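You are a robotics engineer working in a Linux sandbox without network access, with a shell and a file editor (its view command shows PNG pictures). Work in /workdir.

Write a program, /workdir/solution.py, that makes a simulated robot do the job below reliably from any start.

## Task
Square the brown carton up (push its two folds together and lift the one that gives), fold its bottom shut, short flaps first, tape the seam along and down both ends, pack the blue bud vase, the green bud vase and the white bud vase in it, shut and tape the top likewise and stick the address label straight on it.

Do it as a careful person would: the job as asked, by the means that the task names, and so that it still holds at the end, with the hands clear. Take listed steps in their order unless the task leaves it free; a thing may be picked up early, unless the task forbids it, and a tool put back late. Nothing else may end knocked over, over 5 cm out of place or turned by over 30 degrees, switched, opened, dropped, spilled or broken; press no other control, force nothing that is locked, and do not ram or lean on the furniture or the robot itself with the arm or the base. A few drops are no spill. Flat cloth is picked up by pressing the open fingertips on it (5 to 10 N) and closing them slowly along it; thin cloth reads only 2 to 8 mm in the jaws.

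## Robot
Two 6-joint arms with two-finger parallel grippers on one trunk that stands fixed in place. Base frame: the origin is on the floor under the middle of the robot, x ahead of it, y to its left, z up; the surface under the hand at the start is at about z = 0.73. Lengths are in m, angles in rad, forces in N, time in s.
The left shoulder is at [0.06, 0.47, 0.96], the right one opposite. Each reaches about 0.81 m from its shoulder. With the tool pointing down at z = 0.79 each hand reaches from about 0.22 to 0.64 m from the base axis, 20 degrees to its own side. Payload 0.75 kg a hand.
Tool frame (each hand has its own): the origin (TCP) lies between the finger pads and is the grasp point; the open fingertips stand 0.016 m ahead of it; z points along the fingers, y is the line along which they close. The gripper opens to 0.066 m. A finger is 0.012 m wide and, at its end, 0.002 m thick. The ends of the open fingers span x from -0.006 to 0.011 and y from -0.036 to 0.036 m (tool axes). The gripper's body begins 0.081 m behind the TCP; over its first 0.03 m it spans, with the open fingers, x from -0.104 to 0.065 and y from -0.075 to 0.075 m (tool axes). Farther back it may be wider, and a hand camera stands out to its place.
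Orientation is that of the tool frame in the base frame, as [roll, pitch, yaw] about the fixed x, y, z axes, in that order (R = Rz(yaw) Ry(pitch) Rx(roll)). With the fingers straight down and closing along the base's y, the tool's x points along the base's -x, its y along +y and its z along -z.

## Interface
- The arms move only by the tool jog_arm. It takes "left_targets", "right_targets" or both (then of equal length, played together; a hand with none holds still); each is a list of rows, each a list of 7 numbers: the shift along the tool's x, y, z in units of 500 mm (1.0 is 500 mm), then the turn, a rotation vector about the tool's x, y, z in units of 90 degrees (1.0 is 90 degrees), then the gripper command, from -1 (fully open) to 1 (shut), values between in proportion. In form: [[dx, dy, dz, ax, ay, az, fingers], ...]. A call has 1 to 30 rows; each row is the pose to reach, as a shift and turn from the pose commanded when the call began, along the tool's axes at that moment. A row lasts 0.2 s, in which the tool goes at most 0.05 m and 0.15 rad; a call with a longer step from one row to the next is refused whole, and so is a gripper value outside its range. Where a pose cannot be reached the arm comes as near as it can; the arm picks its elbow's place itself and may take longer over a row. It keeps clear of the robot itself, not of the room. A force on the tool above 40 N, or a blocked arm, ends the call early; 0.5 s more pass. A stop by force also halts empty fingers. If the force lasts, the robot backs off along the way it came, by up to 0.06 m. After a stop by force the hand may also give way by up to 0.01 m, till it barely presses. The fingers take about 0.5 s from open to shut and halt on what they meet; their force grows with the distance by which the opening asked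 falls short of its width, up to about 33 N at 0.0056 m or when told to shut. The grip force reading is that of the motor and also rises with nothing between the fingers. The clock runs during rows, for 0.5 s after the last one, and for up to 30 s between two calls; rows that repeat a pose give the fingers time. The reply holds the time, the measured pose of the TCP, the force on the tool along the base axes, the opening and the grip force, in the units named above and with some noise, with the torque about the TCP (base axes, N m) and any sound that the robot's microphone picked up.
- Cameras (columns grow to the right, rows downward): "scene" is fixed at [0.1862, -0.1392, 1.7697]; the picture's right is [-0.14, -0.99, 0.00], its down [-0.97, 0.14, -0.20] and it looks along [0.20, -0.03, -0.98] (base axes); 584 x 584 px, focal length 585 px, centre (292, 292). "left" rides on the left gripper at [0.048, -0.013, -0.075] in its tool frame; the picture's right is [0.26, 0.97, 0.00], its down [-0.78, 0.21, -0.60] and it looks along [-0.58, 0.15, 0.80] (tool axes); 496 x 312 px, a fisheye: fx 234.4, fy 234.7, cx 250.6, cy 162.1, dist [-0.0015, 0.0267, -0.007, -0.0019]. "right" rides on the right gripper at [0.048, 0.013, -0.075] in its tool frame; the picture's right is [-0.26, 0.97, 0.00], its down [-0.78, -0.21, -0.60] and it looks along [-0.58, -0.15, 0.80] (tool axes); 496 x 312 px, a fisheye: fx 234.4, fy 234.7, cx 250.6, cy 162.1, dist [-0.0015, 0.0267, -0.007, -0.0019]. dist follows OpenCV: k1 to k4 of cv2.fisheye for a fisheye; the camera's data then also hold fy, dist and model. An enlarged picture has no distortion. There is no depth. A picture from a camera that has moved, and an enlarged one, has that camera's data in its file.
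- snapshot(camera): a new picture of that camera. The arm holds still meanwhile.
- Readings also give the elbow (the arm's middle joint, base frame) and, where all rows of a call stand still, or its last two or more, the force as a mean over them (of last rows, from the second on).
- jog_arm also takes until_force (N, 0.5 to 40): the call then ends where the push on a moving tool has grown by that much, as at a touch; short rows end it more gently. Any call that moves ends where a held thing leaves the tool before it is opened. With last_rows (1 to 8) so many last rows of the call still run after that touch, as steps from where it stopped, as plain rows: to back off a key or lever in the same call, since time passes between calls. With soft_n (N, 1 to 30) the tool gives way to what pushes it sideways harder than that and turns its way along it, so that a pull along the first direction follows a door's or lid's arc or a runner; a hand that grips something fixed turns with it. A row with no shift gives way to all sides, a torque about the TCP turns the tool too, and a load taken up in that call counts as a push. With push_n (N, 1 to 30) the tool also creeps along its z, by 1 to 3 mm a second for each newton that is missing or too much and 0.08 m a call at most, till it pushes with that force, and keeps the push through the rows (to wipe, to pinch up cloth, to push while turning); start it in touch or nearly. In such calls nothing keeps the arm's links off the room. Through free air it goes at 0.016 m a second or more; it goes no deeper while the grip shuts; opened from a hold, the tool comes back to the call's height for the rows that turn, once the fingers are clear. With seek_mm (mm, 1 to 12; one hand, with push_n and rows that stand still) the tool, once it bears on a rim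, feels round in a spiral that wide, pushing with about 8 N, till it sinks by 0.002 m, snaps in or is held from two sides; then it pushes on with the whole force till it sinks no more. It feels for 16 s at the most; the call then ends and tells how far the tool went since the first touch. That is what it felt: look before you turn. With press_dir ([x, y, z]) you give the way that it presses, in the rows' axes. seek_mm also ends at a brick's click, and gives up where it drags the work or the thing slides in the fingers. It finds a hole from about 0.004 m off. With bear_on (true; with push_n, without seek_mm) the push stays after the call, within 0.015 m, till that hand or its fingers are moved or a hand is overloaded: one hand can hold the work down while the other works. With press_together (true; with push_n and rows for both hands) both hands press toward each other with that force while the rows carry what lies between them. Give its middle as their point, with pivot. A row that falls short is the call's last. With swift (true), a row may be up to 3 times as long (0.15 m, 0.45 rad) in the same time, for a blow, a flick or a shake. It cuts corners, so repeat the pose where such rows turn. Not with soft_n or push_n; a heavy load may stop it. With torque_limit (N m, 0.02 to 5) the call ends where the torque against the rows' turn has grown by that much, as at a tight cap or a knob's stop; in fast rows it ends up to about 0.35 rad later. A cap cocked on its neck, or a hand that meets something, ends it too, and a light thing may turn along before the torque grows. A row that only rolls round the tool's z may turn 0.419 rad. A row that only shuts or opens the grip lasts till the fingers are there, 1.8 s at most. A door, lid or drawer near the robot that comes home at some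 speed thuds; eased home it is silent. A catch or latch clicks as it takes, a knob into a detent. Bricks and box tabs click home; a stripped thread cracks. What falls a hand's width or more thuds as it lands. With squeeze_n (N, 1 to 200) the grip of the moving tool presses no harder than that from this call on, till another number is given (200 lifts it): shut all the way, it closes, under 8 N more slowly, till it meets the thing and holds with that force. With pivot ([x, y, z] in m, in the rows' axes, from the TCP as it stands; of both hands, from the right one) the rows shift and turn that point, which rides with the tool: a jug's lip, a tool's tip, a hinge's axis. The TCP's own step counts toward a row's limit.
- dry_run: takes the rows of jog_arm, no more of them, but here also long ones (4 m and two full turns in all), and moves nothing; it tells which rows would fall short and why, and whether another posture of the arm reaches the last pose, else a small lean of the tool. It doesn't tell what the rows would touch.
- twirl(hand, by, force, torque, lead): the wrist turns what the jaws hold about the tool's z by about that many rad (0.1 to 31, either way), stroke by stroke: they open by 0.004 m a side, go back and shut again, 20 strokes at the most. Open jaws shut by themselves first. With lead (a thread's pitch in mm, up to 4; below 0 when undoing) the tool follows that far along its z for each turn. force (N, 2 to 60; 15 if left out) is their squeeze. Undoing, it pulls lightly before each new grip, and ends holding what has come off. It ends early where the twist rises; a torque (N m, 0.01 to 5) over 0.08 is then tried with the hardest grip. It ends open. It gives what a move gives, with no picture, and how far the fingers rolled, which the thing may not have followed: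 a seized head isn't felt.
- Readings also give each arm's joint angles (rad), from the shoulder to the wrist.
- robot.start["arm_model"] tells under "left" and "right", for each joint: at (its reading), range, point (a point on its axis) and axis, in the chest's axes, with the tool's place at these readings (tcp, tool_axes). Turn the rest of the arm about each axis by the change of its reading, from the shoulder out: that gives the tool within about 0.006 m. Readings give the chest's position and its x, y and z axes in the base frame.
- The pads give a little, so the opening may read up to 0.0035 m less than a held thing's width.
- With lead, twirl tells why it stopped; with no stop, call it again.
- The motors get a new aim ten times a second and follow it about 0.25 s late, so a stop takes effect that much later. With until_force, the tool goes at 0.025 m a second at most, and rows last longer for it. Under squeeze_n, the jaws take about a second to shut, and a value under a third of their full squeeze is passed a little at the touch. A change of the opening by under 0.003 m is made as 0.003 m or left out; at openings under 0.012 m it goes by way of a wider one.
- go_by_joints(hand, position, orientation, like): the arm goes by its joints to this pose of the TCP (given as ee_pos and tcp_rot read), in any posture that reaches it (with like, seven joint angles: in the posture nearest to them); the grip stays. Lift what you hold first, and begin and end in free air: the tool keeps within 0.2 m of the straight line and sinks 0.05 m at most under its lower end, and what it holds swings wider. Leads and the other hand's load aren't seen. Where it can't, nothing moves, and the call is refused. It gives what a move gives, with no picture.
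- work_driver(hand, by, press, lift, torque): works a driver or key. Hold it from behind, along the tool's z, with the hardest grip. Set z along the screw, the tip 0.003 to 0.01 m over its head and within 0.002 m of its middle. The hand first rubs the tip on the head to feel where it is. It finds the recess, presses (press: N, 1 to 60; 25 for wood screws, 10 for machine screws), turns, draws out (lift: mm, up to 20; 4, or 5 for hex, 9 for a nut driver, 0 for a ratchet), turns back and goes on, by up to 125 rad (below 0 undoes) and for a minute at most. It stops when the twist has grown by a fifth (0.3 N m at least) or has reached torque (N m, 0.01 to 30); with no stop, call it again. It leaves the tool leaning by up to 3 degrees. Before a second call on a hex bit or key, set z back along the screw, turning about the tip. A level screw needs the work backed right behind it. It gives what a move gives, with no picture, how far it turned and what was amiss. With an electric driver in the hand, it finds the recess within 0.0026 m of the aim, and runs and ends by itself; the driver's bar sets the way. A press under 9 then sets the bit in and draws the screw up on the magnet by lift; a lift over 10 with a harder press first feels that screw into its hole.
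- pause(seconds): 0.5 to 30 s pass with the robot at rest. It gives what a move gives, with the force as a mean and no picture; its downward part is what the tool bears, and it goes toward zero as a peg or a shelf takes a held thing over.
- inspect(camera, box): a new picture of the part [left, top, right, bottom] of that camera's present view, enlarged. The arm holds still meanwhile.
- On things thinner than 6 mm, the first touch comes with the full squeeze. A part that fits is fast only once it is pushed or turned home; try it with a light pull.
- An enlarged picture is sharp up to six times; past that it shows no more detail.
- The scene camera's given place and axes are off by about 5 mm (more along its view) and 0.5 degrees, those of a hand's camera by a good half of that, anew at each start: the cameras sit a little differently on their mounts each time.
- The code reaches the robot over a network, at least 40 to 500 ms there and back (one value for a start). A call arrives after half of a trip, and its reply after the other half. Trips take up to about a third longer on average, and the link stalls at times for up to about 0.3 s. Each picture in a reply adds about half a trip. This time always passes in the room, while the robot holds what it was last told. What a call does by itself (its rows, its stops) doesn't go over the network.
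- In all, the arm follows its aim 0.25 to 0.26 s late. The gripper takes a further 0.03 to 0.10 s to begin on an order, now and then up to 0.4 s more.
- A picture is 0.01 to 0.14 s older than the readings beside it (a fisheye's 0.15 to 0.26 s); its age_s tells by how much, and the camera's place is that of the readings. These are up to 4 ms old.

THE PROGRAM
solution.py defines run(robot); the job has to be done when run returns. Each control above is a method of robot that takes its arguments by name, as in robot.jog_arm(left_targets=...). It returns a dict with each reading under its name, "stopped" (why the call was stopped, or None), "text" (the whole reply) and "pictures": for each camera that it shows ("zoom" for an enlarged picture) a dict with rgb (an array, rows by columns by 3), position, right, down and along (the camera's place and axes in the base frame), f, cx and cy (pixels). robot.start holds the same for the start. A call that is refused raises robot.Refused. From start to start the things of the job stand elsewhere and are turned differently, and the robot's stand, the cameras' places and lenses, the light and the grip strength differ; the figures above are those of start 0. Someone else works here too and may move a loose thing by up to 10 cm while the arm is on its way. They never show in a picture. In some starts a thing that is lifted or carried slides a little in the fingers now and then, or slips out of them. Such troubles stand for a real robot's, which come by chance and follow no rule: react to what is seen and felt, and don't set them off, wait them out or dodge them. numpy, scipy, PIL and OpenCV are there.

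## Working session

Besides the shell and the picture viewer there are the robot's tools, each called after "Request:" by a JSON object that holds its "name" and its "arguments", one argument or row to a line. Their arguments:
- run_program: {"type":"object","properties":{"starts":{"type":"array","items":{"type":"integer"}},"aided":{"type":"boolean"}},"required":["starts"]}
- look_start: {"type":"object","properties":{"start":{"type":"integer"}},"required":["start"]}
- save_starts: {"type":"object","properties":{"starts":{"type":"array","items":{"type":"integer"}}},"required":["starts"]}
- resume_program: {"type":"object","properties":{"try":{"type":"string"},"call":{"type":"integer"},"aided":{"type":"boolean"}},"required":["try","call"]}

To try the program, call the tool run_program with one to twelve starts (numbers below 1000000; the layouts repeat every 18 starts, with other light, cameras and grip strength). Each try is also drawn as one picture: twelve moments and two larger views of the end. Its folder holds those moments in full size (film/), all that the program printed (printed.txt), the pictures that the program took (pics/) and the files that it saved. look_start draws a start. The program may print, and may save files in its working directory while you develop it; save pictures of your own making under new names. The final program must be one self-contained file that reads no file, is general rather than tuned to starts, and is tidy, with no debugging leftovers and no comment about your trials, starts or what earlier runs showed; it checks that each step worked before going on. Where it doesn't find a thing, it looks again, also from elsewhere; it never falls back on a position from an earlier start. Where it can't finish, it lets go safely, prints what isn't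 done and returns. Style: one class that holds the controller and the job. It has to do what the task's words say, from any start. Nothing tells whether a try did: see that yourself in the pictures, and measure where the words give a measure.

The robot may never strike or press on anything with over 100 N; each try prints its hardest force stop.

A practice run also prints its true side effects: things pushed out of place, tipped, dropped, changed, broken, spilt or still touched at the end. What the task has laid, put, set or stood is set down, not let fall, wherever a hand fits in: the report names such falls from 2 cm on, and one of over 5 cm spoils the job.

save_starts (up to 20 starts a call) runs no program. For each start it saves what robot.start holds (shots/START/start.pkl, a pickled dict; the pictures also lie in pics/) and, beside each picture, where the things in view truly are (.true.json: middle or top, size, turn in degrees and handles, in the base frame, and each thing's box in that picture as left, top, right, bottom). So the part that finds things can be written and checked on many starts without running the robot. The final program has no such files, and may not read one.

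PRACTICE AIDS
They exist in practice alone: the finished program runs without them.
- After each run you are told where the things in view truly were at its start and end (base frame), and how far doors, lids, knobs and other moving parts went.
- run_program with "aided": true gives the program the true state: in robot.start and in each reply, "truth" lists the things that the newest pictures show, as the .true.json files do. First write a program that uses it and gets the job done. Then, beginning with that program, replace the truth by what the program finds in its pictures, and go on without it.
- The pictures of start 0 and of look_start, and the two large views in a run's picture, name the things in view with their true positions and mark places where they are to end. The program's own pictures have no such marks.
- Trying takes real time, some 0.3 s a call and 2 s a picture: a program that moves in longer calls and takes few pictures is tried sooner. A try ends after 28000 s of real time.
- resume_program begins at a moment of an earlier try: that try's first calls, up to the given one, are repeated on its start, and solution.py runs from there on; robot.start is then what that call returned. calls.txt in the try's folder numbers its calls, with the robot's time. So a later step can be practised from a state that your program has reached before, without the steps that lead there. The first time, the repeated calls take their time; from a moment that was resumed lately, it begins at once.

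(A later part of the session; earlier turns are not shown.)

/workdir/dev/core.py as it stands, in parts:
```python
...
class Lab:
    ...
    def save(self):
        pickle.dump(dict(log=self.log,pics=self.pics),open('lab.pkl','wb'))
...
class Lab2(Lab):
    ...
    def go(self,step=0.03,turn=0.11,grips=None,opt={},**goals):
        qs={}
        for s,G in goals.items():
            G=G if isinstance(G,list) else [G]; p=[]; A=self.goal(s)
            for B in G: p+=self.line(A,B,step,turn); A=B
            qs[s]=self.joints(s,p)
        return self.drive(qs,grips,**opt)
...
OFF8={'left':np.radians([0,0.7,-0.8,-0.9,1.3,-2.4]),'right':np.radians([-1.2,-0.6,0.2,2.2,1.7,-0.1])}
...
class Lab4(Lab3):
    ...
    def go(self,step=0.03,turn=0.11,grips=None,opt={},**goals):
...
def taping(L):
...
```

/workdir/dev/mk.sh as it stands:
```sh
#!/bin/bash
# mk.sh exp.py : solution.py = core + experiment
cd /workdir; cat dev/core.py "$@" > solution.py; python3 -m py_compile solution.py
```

```bash
cd /workdir; ls; ls dev
```

```text
__pycache__
dev
pics
runs
shots
solution.py
start0
view
an1.py
an10.py
an11.py
an2.py
an3.pkl
an3.py
an4.py
an5.py
an6.py
an7.py
an8.py
an9.py
core.py
e1.py
e10.py
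e11.py
e12.py
e13.py
e14.py
e15.py
e16.py
e17.py
e18.py
e19.py
e2.py
e20.py
e21.py
e22.py
e23.py
e24.py
e25.py
e26.py
e27.py
e28.py
e29.py
e3.py
e4.py
e5.py
e6.py
e7.py
e8.py
e9.py
hull-1.npy
hull1.npy
last.sh
lay.py
mk.sh
mont.py
tile.py
tools.py
```

View /workdir/view/a.png

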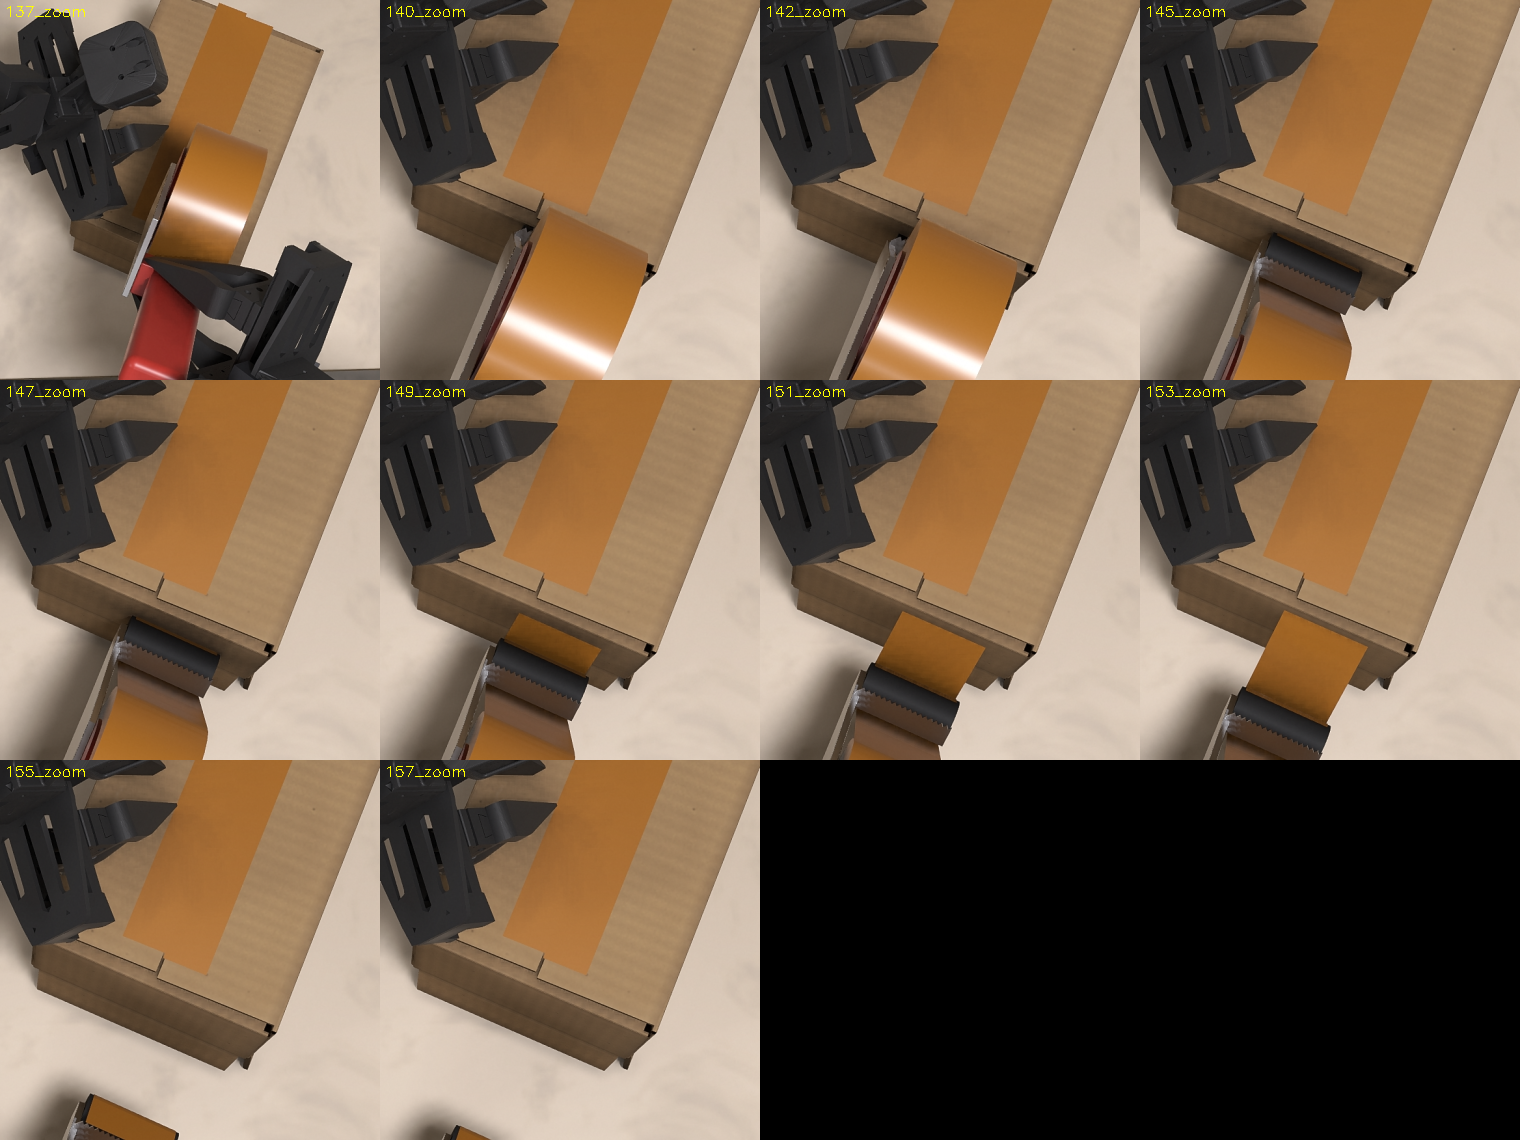

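```bash
cd /workdir; cat dev/e29.py; cut -c1-220 runs/049_start8/printed.txt | tail -80
```

```text
def run(robot):
    L=Lab4(robot,OFF8,'/workdir/runs/048_start8/edge.pkl')
    try:
        F,W,V,g,look=taping(L); look(0)
        RL=tool(-76*D2R,38*D2R,0); P=W(0.0,-0.048,0.005)
        L.go(left=[pose(W(0.08,-0.17,0.05),RL),tp(P+Z*0.03,RL)],grips=dict(left=0.4)); L.go(left=[tp(P,RL),(tp(P,RL),-Z*20)],step=0.01); rep(L); look(0.05)
        L.mark('held')
        L.go(right=[g(0.106,0.017,50,1,-4),g(0.116,0.012,42,-1,-1),g(0.116,0.0,35,-3,0)],step=0.005); look(0.08,0.1)
        L.go(right=[g(0.114,-0.03,35,-3,0)],step=0.006); look(0.08,0.1)
        L.go(right=[g(0.114,-0.03,10,-3,0)],step=0.006); look(0.08,0.1)
        L.go(right=[g(0.114,-0.055,10,-3,0)],step=0.006); look(0.08,0.1)
        for x in(0.125,0.14,0.155,0.17,0.19): L.go(right=[g(x,-0.055,10)],step=0.006); print(x); look(0.08,0.1)
    finally: L.save()
   box [-0.    -0.001 -0.045] yaw 0.0 tilt 0.6 {'bbf': 90.4, 'fbf': 90.3}    gun  slip deg [-0.1 -1.3  1.3] roller err [1 0 7] roller [0.082 0.005 0.017] open 0.0219 Fr [ 2. -1. 12.] e [-2.  3. -3.]
   l [ 0.435 -0.147  0.892] e[-3  4 -5] F[ 13 -16  25] r [ 0.283 -0.107  1.064] e[-3  4 -5] F[ 2  2 10]
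   box [ 0.    -0.015 -0.047] yaw 0.2 tilt 1.3 {'bbf': 90.4, 'fbf': 90.3}    gun  slip deg [ 0.9 -0.5  1.4] roller err [1 1 4] roller [0.083 0.002 0.014] open 0.0221 Fr [ 2.  2. 10.] e [-3.  4. -5.]
MARK held 191.6
   box [ 0.    -0.015 -0.046] yaw 0.2 tilt 1.8 {'bbf': 90.4, 'fbf': 90.3}    gun  slip deg [ 1.3 -1.1  0.3] roller err [ 0 -3  6] roller [ 0.116  0.005 -0.004] open 0.0219 Fr [-1.  2.  3.] e [ 3.  0. -1.]
   box [ 0.    -0.015 -0.046] yaw 0.2 tilt 1.7 {'bbf': 90.4, 'fbf': 90.3}    gun  slip deg [ 1.1 -0.6  0.1] roller err [ 0 -3  5] roller [ 0.116  0.005 -0.034] open 0.0219 Fr [-2.  4.  4.] e [ 1.  1. -1.]
   box [ 0.    -0.015 -0.046] yaw 0.2 tilt 1.7 {'bbf': 90.4, 'fbf': 90.3}    gun  slip deg [ 1.2 -1.  -0.5] roller err [-1 -6  7] roller [ 0.116  0.004 -0.036] open 0.0219 Fr [ 2. -8.  3.] e [1. 2. 2.]
   >> ["right hand out of reach, approached as far as the arm can: row 4 (row 4: the arm would meet the robot's body; short by 0.007 m and 0.0 rad)"]
   box [ 0.    -0.015 -0.046] yaw 0.2 tilt 1.7 {'bbf': 90.4, 'fbf': 90.3}    gun  slip deg [ 1.3 -0.9 -0.5] roller err [-1 -6  7] roller [ 0.116  0.004 -0.047] open 0.0219 Fr [  1. -10.   3.] e [ 1.  2. 14.]
0.125
   box [ 0.    -0.015 -0.046] yaw 0.2 tilt 1.7 {'bbf': 90.4, 'fbf': 90.3}    gun  slip deg [ 1.4 -1.  -0.6] roller err [ 0 -7  7] roller [ 0.13   0.003 -0.047] open 0.0219 Fr [  5. -10.   4.] e [-2.  5. 15.]
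0.14
   box [ 0.    -0.015 -0.046] yaw 0.2 tilt 1.7 {'bbf': 90.4, 'fbf': 90.3}    gun  slip deg [ 1.5 -0.8 -0.5] roller err [-1 -6  6] roller [ 0.144  0.003 -0.047] open 0.0219 Fr [  5. -11.   2.] e [-1.  4. 14.]
0.155
   box [ 0.    -0.015 -0.046] yaw 0.2 tilt 1.6 {'bbf': 90.4, 'fbf': 90.2}    gun  slip deg [ 1.6 -1.  -0.5] roller err [ 0 -6  7] roller [ 0.158  0.004 -0.048] open 0.0219 Fr [  6. -10.   2.] e [-1.  3. 13.]
   >> ['heard: snap']
0.17
   box [ 0.    -0.015 -0.046] yaw 0.2 tilt 1.6 {'bbf': 90.4, 'fbf': 90.2}    gun  slip deg [ 1.3 -0.4 -0.6] roller err [-1 -7  6] roller [ 0.175  0.002 -0.048] open 0.0219 Fr [  6. -10.   2.] e [-2.  3. 13.]
0.19
   box [ 0.    -0.015 -0.046] yaw 0.3 tilt 1.6 {'bbf': 90.4, 'fbf': 90.2}    gun  slip deg [ 1.5 -0.4 -0.6] roller err [-1 -6  6] roller [ 0.193  0.001 -0.047] open 0.0219 Fr [  7. -11.   2.] e [-0.  3. 14.]
```

```bash
cd /workdir; grep -n "^def \|^class \|    def " dev/core.py; sed -n '/^class Lab4/,$p' dev/core.py | head -220
```

```text
9:def rx(a): c,s=np.cos(a),np.sin(a); return np.array([[1,0,0],[0,c,-s],[0,s,c]])
10:def ry(a): c,s=np.cos(a),np.sin(a); return np.array([[c,0,s],[0,1,0],[-s,0,c]])
11:def rz(a): c,s=np.cos(a),np.sin(a); return np.array([[c,-s,0],[s,c,0],[0,0,1]])
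12:def pose(p,R=None):
16:def inv(T):
18:def unit(v): v=np.asarray(v,float); return v/np.linalg.norm(v)
19:def wrap(a): return (a+np.pi)%(2*np.pi)-np.pi
20:def rotvec(R): return Rot.from_matrix(R).as_rotvec()
21:def rot(v): return Rot.from_rotvec(v).as_matrix()
22:def frame(z,x=None,y=None):
30:def down(yaw=0.0): return rz(yaw)@DOWN
31:def chain(side,q):
38:def fk(side,q): return chain(side,q)[0]
39:def jac(side,q):
42:def ik_all(side,T):
52:def ik(side,T,near):
58:def blend(A,B,t):
60:def gap(A,B): return np.linalg.norm(A[:3,3]-B[:3,3]),np.linalg.norm(rotvec(A[:3,:3].T@B[:3,:3]))
61:def shifted(T,d): return pose(T[:3,3]+d,T[:3,:3])
63:class Lab:
64:    def __init__(self,robot):
72:    def read(self,r):
84:    def note(self,kind):
86:    def play(self,paths,grips=None,**opt):
102:    def stopped(self,r,sides):
104:    def line(self,A,B,step=0.03,turn=0.13):
107:    def move(self,step=0.03,turn=0.13,grips=None,opt={},**goals):
114:    def fingers(self,s,g,**opt): return self.play({s:[self.cmd[s]]*2},{s:g},**opt)
115:    def snap(self,cam,tag=''):
118:    def zoom(self,cam,box,tag=''):
121:    def zoom_at(self,P,half=0.15,tag=''):
125:    def save(self):
127:def project(c,P):
133:def rays(c,uv):
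141:def on_plane(c,uv,z):
144:def lowest(T): return (BODY@T[:3,:3].T+T[:3,3])[:,2].min()
145:def ok(s,T,near,m=0.1):
148:def jointpath(s,q0,q1,step=0.03,turn=0.12):
156:def sag(s,q):
161:def tool(heading,pitch,roll=0.0):
165:class Lab2(Lab):
166:    def __init__(self,robot,off=None,state=None):
173:    def mark(self,name):
176:    def at(self,s): return fk(s,self.q[s]+self.off[s])
177:    def goal(self,s): return fk(s,self.aim[s]+self.off[s])
178:    def joints(self,s,path):
185:    def drive(self,qs,grips=None,**opt):
201:    def stopped(self,r,sides):
204:    def go(self,step=0.03,turn=0.11,grips=None,opt={},**goals):
211:    def swing(self,grips=None,**goals):
216:    def err(self,s,tag=''):
218:    def show(self,tag='',cam='scene',at=None,half=0.2):
227:class Lab3(Lab2):
230:    def __init__(self,robot,off=None,state=None):
233:    def drive(self,qs,grips=None,free=False,**opt):
254:    def air(self,**k): return self.go(opt=dict(free=True),**k)
255:    def swing(self,grips=None,near={},**goals):
260:    def box(self):
263:def true_box(things):
275:def tipped(P,R,y=0): return pose(np.asarray(P)-R@[0.003,y,0.016],R)
276:def tip_of(T,y=0): return T[:3,3]+T[:3,:3]@[0.003,y,0.016]
277:def see(L,tag='',at=(0.4,-0.15,0.82),half=0.22):
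280:def rep(L,tag=''):
283:def flaps(L):
286:def on_flap(B,wall,ang,rho,along=0.0,out=0.00175):
291:class Lab4(Lab3):
293:    def __init__(self,robot,off=None,state=None):
296:    def bend(self,s,q,F):
301:    def go(self,step=0.03,turn=0.11,grips=None,opt={},**goals):
311:    def drive(self,qs,grips=None,free=False,forces={},**opt):
333:def top_frame(B):
336:def tp(P,R,y=0): return pose(np.asarray(P)-R@[0.007,y,0.016],R)
337:def short(a,rho,o): a*=D2R; return 0.10175-rho*np.sin(a)+o*np.cos(a),rho*np.cos(a)+o*np.sin(a)
338:def long(a,rho,o): a*=D2R; return 0.06675-rho*np.sin(a)+o*np.cos(a),0.0035+rho*np.cos(a)+o*np.sin(a)
339:def shut(L,look=None):
344:    def l(a,o=0.002): x,z=short(a,0.045,o); return tp(W(x,-0.009,z),RL,sy*0.034),V(-c(a),0,-s(a))*force(a)*0.7
345:    def r(a,o=0.003): x,z=short(a,0.042,o); return tipped(W(-x,-0.009,z),tool(psi,np.interp(a,[0,90,135],[64,66,72])*D2R,np.pi/2)),V(c(a),0,-s(a))*force(a)*0.75
356:    def r(a,o=0.002,x=0.05): y,z=long(a,0.05,o); return tp(W(x,y,z),RR),V(0,-c(a),-s(a))*force(a)
363:    def l(a,o=0.002): y,z=long(a,np.interp(a,[0,45,90],[0.054,0.05,0.036]),o); return tp(W(0.055,-y,z),RL,-sy*0.034),V(0,c(a),-s(a))*force(a)
368:def gun_pose(P,t,e):
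371:def others(L):
374:def true_gun(L,guess):
379:    def T(v): return pose(guess[:3,3]+v[:3],rot(v[3:])@guess[:3,:3])
380:    def f(v):
385:def gunrep(L,F=None,tag=''):
390:def taping(L):
394:    def g(x,z,e,fx=0,fz=0,y=0): return gun_pose(W(x,y,z),t,e)@L.mem['H'],V(fx,0,fz)
395:    def look(x,half=0.15):
401:def take_gun(L,F,yaw=9*D2R,centre=(0.424,-0.506,0.759),pitch=57):
408:    def hang(tag):
class Lab4(Lab3):
    keep=['lead','mem','push','load']
    def __init__(self,robot,off=None,state=None):
        self.push={s:np.zeros(3) for s in SIDES}; self.load={s:None for s in SIDES}
        super().__init__(robot,off,state)
    def bend(self,s,q,F):
        J=jac(s,q); w=np.r_[F,0,0,0]
        if self.load[s] is not None:
            m,c=self.load[s]; g=Z*9.81*m; w=w+np.r_[g,np.cross(fk(s,q)[:3,:3]@c,g)]
        return J.T@w/STIFF
    def go(self,step=0.03,turn=0.11,grips=None,opt={},**goals):
        qs={}; Fs={}
        for s,G in goals.items():
            G=G if isinstance(G,list) else [G]; p=[]; f=[]; A=self.goal(s); FA=self.push[s]
            for B in G:
                B,FB=B if isinstance(B,tuple) else (B,np.zeros(3))
                seg=self.line(A,B,step,turn); k=max(len(seg),int(np.linalg.norm(FB-FA)/5)+1)
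                p+=[blend(A,B,(i+1)/k) for i in range(k)]; f+=[FA+(FB-FA)*(i+1)/k for i in range(k)]; A,FA=B,FB
            qs[s]=self.joints(s,p); Fs[s]=f
        return self.drive(qs,grips,forces=Fs,**opt)
    def drive(self,qs,grips=None,free=False,forces={},**opt):
        n=max(len(p) for p in qs.values()); P={}; run={}
        for s,p in qs.items():
            P[s]=[]; run[s]=np.zeros(6); f=forces.get(s,[np.zeros(3)])
            for i in range(n):
                q=p[min(i,len(p)-1)]; self.push[s]=f[min(i,len(f)-1)]
                d=q-self.aim[s]; run[s]=np.where(d*run[s]<0,d,run[s]+d)
                self.dir[s]=np.clip(self.dir[s]+d/0.002,-1,1); self.aim[s]=q; w=(self.dir[s]+1)/2
                P[s].append(fk(s,q+sag(s,q)+self.bend(s,q,self.push[s])+self.lead[s][0]*(1-w)+self.lead[s][1]*w))
        rows={s:[] for s in P}
        for i in range(n):
            prev={s:P[s][i-1] if i else self.cmd[s] for s in P}
            g=np.array([gap(prev[s],P[s][i]) for s in P]).max(0); k=int(max(g[0]/0.048,g[1]/0.145))+1
            for s in P: rows[s]+=[blend(prev[s],P[s][i],(j+1)/k) for j in range(k)]
        r=self.play(rows,grips,**opt)
        if free and not r['stopped']:
            for s in qs:
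                e=np.clip(self.aim[s]-self.q[s],-0.01,0.01)
                self.lead[s][0]+=e*(run[s]<-0.005); self.lead[s][1]+=e*(run[s]>0.005)
        extra=[l for l in r['text'].split('\n') if not l.startswith(('left_','right_','time','chest','left joints','right joints','stops so far'))]
        if extra: print('   >>',extra)
        return r
def top_frame(B):
    """origin: middle of the box at the height of the short hinges; x toward the near end, y toward the right arm, z up"""
    x=B[:3,0]*np.sign(B[1,0]-B[0,0]); return pose(B[:3,3]+Z*0.0445,frame(Z,x=x))
def tp(P,R,y=0): return pose(np.asarray(P)-R@[0.007,y,0.016],R)
def short(a,rho,o): a*=D2R; return 0.10175-rho*np.sin(a)+o*np.cos(a),rho*np.cos(a)+o*np.sin(a)
def long(a,rho,o): a*=D2R; return 0.06675-rho*np.sin(a)+o*np.cos(a),0.0035+rho*np.cos(a)+o*np.sin(a)
def shut(L,look=None):
    look=look or (lambda: see(L))
    F=top_frame(look()); psi=np.arctan2(F[1,0],F[0,0]); W=lambda x,y,z: F[:3,3]+F[:3,:3]@[x,y,z]; V=lambda x,y,z: F[:3,:3]@[x,y,z]
    c=lambda a: np.cos(a*D2R); s=lambda a: np.sin(a*D2R); force=lambda a: np.interp(a,[0,25,90,135],[0,4.2,7,9])
    RL=tool(psi-np.pi-3*D2R,40*D2R,0); sy=np.sign(RL[:,1]@F[:3,1])
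    def l(a,o=0.002): x,z=short(a,0.045,o); return tp(W(x,-0.009,z),RL,sy*0.034),V(-c(a),0,-s(a))*force(a)*0.7
    def r(a,o=0.003): x,z=short(a,0.042,o); return tipped(W(-x,-0.009,z),tool(psi,np.interp(a,[0,90,135],[64,66,72])*D2R,np.pi/2)),V(c(a),0,-s(a))*force(a)*0.75
    L.swing(left=shifted(l(0,0.03)[0],Z*0.06),right=shifted(r(0,0.02)[0],Z*0.05),grips=dict(left=-1,right=1),near=dict(right=np.array([0.5,0,1.5,0,1.2,-1])))
    L.air(left=l(0,0.015),right=r(0,0.015)); rep(L,'ready')
    A=np.linspace(0,98,12); L.go(left=[l(a) for a in A],right=[r(a) for a in A],step=0.012); rep(L,'in'); look()
    A=np.linspace(98,135,6); L.go(right=[r(a) for a in A],step=0.012); rep(L,'over'); look()
    x,z=short(98,0.045,0.002); Fq=l(98)[1]
    for w in(0.054,0.042,0.03):
        held=tp(W(x,-0.069+w/2,z),RL); L.go(left=(held,Fq),grips=dict(left=1-w/0.033))
    L.read(L.robot.pause(seconds=14))
    L.go(right=[r(a)[0] for a in np.linspace(135,70,6)]+[shifted(r(70)[0],Z*0.1)],step=0.02); rep(L,'narrow'); F=top_frame(look()); psi=np.arctan2(F[1,0],F[0,0])
    RR=tool(psi-np.pi/2,45*D2R,0)
    def r(a,o=0.002,x=0.05): y,z=long(a,0.05,o); return tp(W(x,y,z),RR),V(0,-c(a),-s(a))*force(a)
    L.swing(right=shifted(r(0,0.03)[0],Z*0.06),grips=dict(right=-0.8)); L.air(right=r(0,0.015))
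    A=np.linspace(0,92,13); L.go(right=[r(a) for a in A],left=[(held,Fq+V(0,c(a),0)*force(a)) for a in A],step=0.012); rep(L,'in'); look()
    L.read(L.robot.pause(seconds=8))
    brace=lambda o,f=0: (tp(W(0.05,0.0685+o,-0.012),RR),V(0,-f,0))
    L.go(right=[r(60)[0],r(20)[0],r(0,0.02),brace(0.015),brace(0.002)],step=0.015); rep(L,'brace')
    L.go(left=shifted(held,Z*0.055+V(0,0.008,0))); L.fingers('left',-1); F=top_frame(look())
    def l(a,o=0.002): y,z=long(a,np.interp(a,[0,45,90],[0.054,0.05,0.036]),o); return tp(W(0.055,-y,z),RL,-sy*0.034),V(0,c(a),-s(a))*force(a)
    L.go(left=l(0,0.004),right=brace(0),step=0.015); rep(L,'fork'); look(); a0=0
    for top in(25,50,90):
        A=np.linspace(a0,top,5); a0=top; L.go(left=[l(a) for a in A],right=[brace(0,force(a)*c(a)*(a<60)) for a in A],step=0.012); rep(L,'in'); look()
    L.go(left=(l(90)[0],-Z*18)); L.go(right=[brace(0.02),shifted(brace(0.04)[0],Z*0.08)]); rep(L,'held'); look()
def gun_pose(P,t,e):
    """upright gun: roller centre at P, travel direction t, handle raised by e degrees"""
    x=-(np.cos(e*D2R)*t+np.sin(e*D2R)*Z); return pose(P,frame(np.cross(Z,t),x=x))
def others(L):
    for t in L.things:
        if 'carton' not in t['name'] and 'vase' not in t['name'] and 'label' not in t['name']: print('     ',{k:v for k,v in t.items() if k not in('box',)})
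def true_gun(L,guess):
    from scipy.optimize import least_squares
    g=[t for t in L.things if t['name']=='red tape gun']
    if not g: return None
    g=g[0]
    def T(v): return pose(guess[:3,3]+v[:3],rot(v[3:])@guess[:3,:3])
    def f(v):
        G=T(v); x=G[:3,0]; r=[G[:3]@[-0.1415,0.051,0,1]-g['centre'],G[:3]@[-0.2345,0.0335,0,1]-g['handles'][0],[0.1*(np.arccos(G[2,2])-g['tilt']*D2R)],0.002*v[3:],[0.1*(x[1]*np.cos(g['yaw']*D2R)-x[0]*np.sin(g['yaw']*D2R))]]
        h=np.abs(G[2,:3])@[0.307,0.125,0.058]; r.append([0.5*(h-g['foot_top_z'][1]+g['foot_top_z'][0])])
        return np.concatenate(r)
    return T(min((least_squares(f,np.r_[0,0,0,guess[:3,1]*a]) for a in(0.01,0.3,-0.3)),key=lambda r:r.cost).x)
def gunrep(L,F=None,tag=''):
    G0=L.at('right')@inv(L.mem['H']); G=true_gun(L,G0)
    if G is None: print('    gun unseen'); return
    D=inv(G0)@G; print('    gun',tag,'slip deg',np.round(np.degrees(rotvec(D[:3,:3])),1),'roller err',np.round(D[:3,3]*1000).astype(int),'roller',np.round((inv(F)@G)[:3,3] if F is not None else G[:3,3],3),'open',L.open['right'],'Fr',np.round(L.F['right'][:3]),'e',np.round((L.at('right')[:3,3]-L.goal('right')[:3,3])*1000))
    return G
def taping(L):
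    F=L.mem.get('F'); 
    if F is None: F=L.mem['F']=top_frame(see(L))
    t=F[:3,0]; W=lambda x,y,z: F[:3,3]+F[:3,:3]@[x,y,z]; V=lambda x,y,z: F[:3,:3]@[x,y,z]
    def g(x,z,e,fx=0,fz=0,y=0): return gun_pose(W(x,y,z),t,e)@L.mem['H'],V(fx,0,fz)
    def look(x,half=0.15):
        L.zoom_at(W(x,0,0),half)
        try: B=inv(F)@true_box(L.things); print('   box',np.round(B[:3,3],3),'yaw',round(np.degrees(np.arctan(B[1,0]/B[0,0])),1),'tilt',round(np.degrees(np.arccos(min(1,abs(B[2,2])))),1),{k:v for k,v in flaps(L).items() if k in('bbf','fbf')},end='')
        except Exception: pass
        gunrep(L,F); [print(o) for o in L.things if 'tape' in o['name'] and 'gun' not in o['name']]
    return F,W,V,g,look
def take_gun(L,F,yaw=9*D2R,centre=(0.424,-0.506,0.759),pitch=57):
    t=F[:3,0]; W=lambda x,y,z: F[:3,3]+F[:3,:3]@[x,y,z]; psi=np.arctan2(t[1],t[0])
    G=pose(np.array(centre)-rz(yaw)@[-0.1415,0.051,0],rz(yaw))
    H=pose([-0.185,0.0335,-0.009],tool(0,pitch*D2R,np.pi)); T=G@H; L.mem['H']=H; L.mem['home']=G
    near=dict(right=np.array([0,0,2,2.0,0.4,0.5]))
    L.swing(right=shifted(T,Z*0.12),grips=dict(right=-0.6),near=near)
    L.air(right=shifted(T,Z*0.04)); L.air(right=T); L.fingers('right',1); print(L.q['right'])
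    def hang(tag):
        L.snap('right'); g=[o for o in L.things if o['name']=='red tape gun']
        if not g: L.show(at=L.at('right')[:3,3],half=0.25)
        G=gunrep(L,tag=tag); D=inv(G)@L.at('right'); print('      TCP in gun',np.round(D[:3,3],4),'tilt',np.degrees(np.arcsin(D[0,2]))); return D
    L.load['right']=(0.4,inv(H)[:3]@[-0.11,0.04,0,1])
    L.go(right=shifted(T,Z*0.12),step=0.012); hang('up')
    p=T[:3,3]+[0.04,0,0.3]; U=gun_pose(W(-0.12,0.14,-0.02),t,90)@H
    L.go(right=[pose(p,tool(a,90*D2R,np.pi)) for a in np.linspace(yaw,psi+np.pi/2,5)]+[U])
    L.mem['H']=H=hang('upright'); L.load['right']=(0.4,inv(H)[:3]@[-0.11,0.04,0,1])
```

```bash
cd /workdir; python3 -c "
import cv2,numpy as np
ims=[]
for n,b in (('153',(40,230,440,560)),('157',(40,230,440,560))):
    im=cv2.imread(f'runs/049_start8/pics/{n}_zoom.png'); im=im[b[1]:b[3],b[0]:b[2]]; ims.append(cv2.resize(im,None,fx=1.8,fy=1.8,interpolation=cv2.INTER_CUBIC))
cv2.imwrite('view/a.png',np.hstack(ims))
"; grep -n "heard" runs/04[0-9]_start8/printed.txt | cut -c1-120; tail -5 runs/049_start8/calls.txt
```

```text
runs/040_start8/printed.txt:10:   >> ['heard: snap']
runs/045_start8/printed.txt:15:   >> ['heard: rip']
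runs/045_start8/printed.txt:18:   >> ['heard: rip, rip, rip']
runs/048_start8/printed.txt:2:   >> ['heard: rip']
runs/048_start8/printed.txt:9:   >> ['heard: rip']
runs/048_start8/printed.txt:12:   >> ['heard: rip']
runs/048_start8/printed.txt:15:   >> ['heard: rip']
runs/048_start8/printed.txt:17:   >> ['heard: rip']
runs/048_start8/printed.txt:20:   >> ['heard: rip, rip']
runs/048_start8/printed.txt:23:   >> ['heard: rip']
runs/048_start8/printed.txt:29:   >> ['heard: snap']
runs/049_start8/printed.txt:16:   >> ['heard: snap']
120 207.9 s inspect
121 209.1 s jog_arm
122 209.2 s inspect
123 210.6 s jog_arm
124 210.7 s inspect
```

View /workdir/view/a.png

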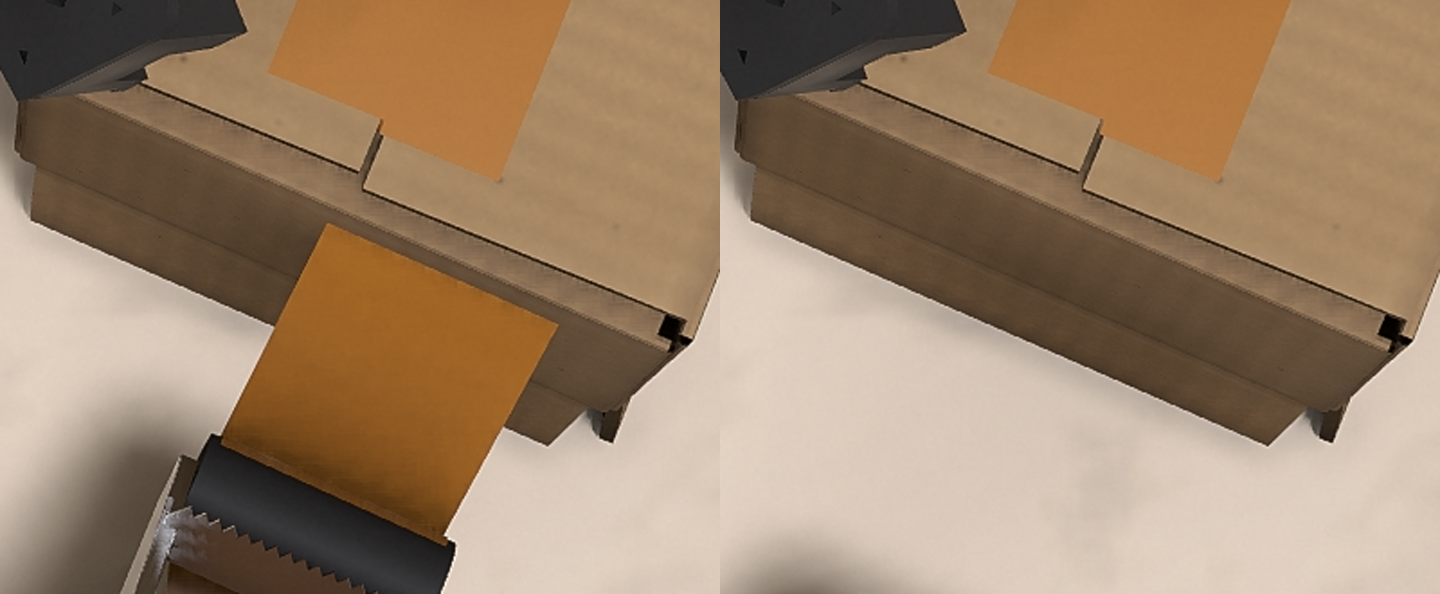

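```bash
cd /workdir; grep -n "" runs/049_start8/calls.txt | sed -n 100,110p; cat > dev/e30.py <<'E'
def run(robot):
    L=Lab4(robot,OFF8,'/workdir/runs/049_start8/held.pkl')
    try:
        F,W,V,g,look=taping(L); y=-0.017
        L.go(right=[g(0.09,0.016,60,0,-8,y)],step=0.005); look(0.08,0.1)
        L.go(right=[g(0.104,0.016,50,0,-8,y),g(0.112,0.009,45,-6,-6,y),g(0.114,0.0,35,-9,0,y)],step=0.005); look(0.08,0.1)
        L.go(right=[g(0.113,-0.02,30,-10,0,y)],step=0.005); look(0.08,0.1)
        L.go(right=[g(0.113,-0.04,25,-10,0,y)],step=0.005); look(0.08,0.1)
        L.go(right=[g(0.113,-0.055,25,-10,0,y)],step=0.005); look(0.08,0.1)
        for x in(0.13,0.145,0.19): L.go(right=[g(x,-0.05,25,y=y)],step=0.006); print(x); look(0.08,0.1)
    finally: L.save()
E
dev/mk.sh dev/e30.py
```

```text
100:100 184.6 s snapshot
101:101 185.7 s pause
102:102 185.8 s inspect
103:103 188.2 s jog_arm
104:104 190.4 s jog_arm
105:105 190.4 s inspect
106:106 191.6 s pause
107:107 197.2 s jog_arm
108:108 197.2 s inspect
109:109 199.1 s jog_arm
110:110 199.2 s inspect
```

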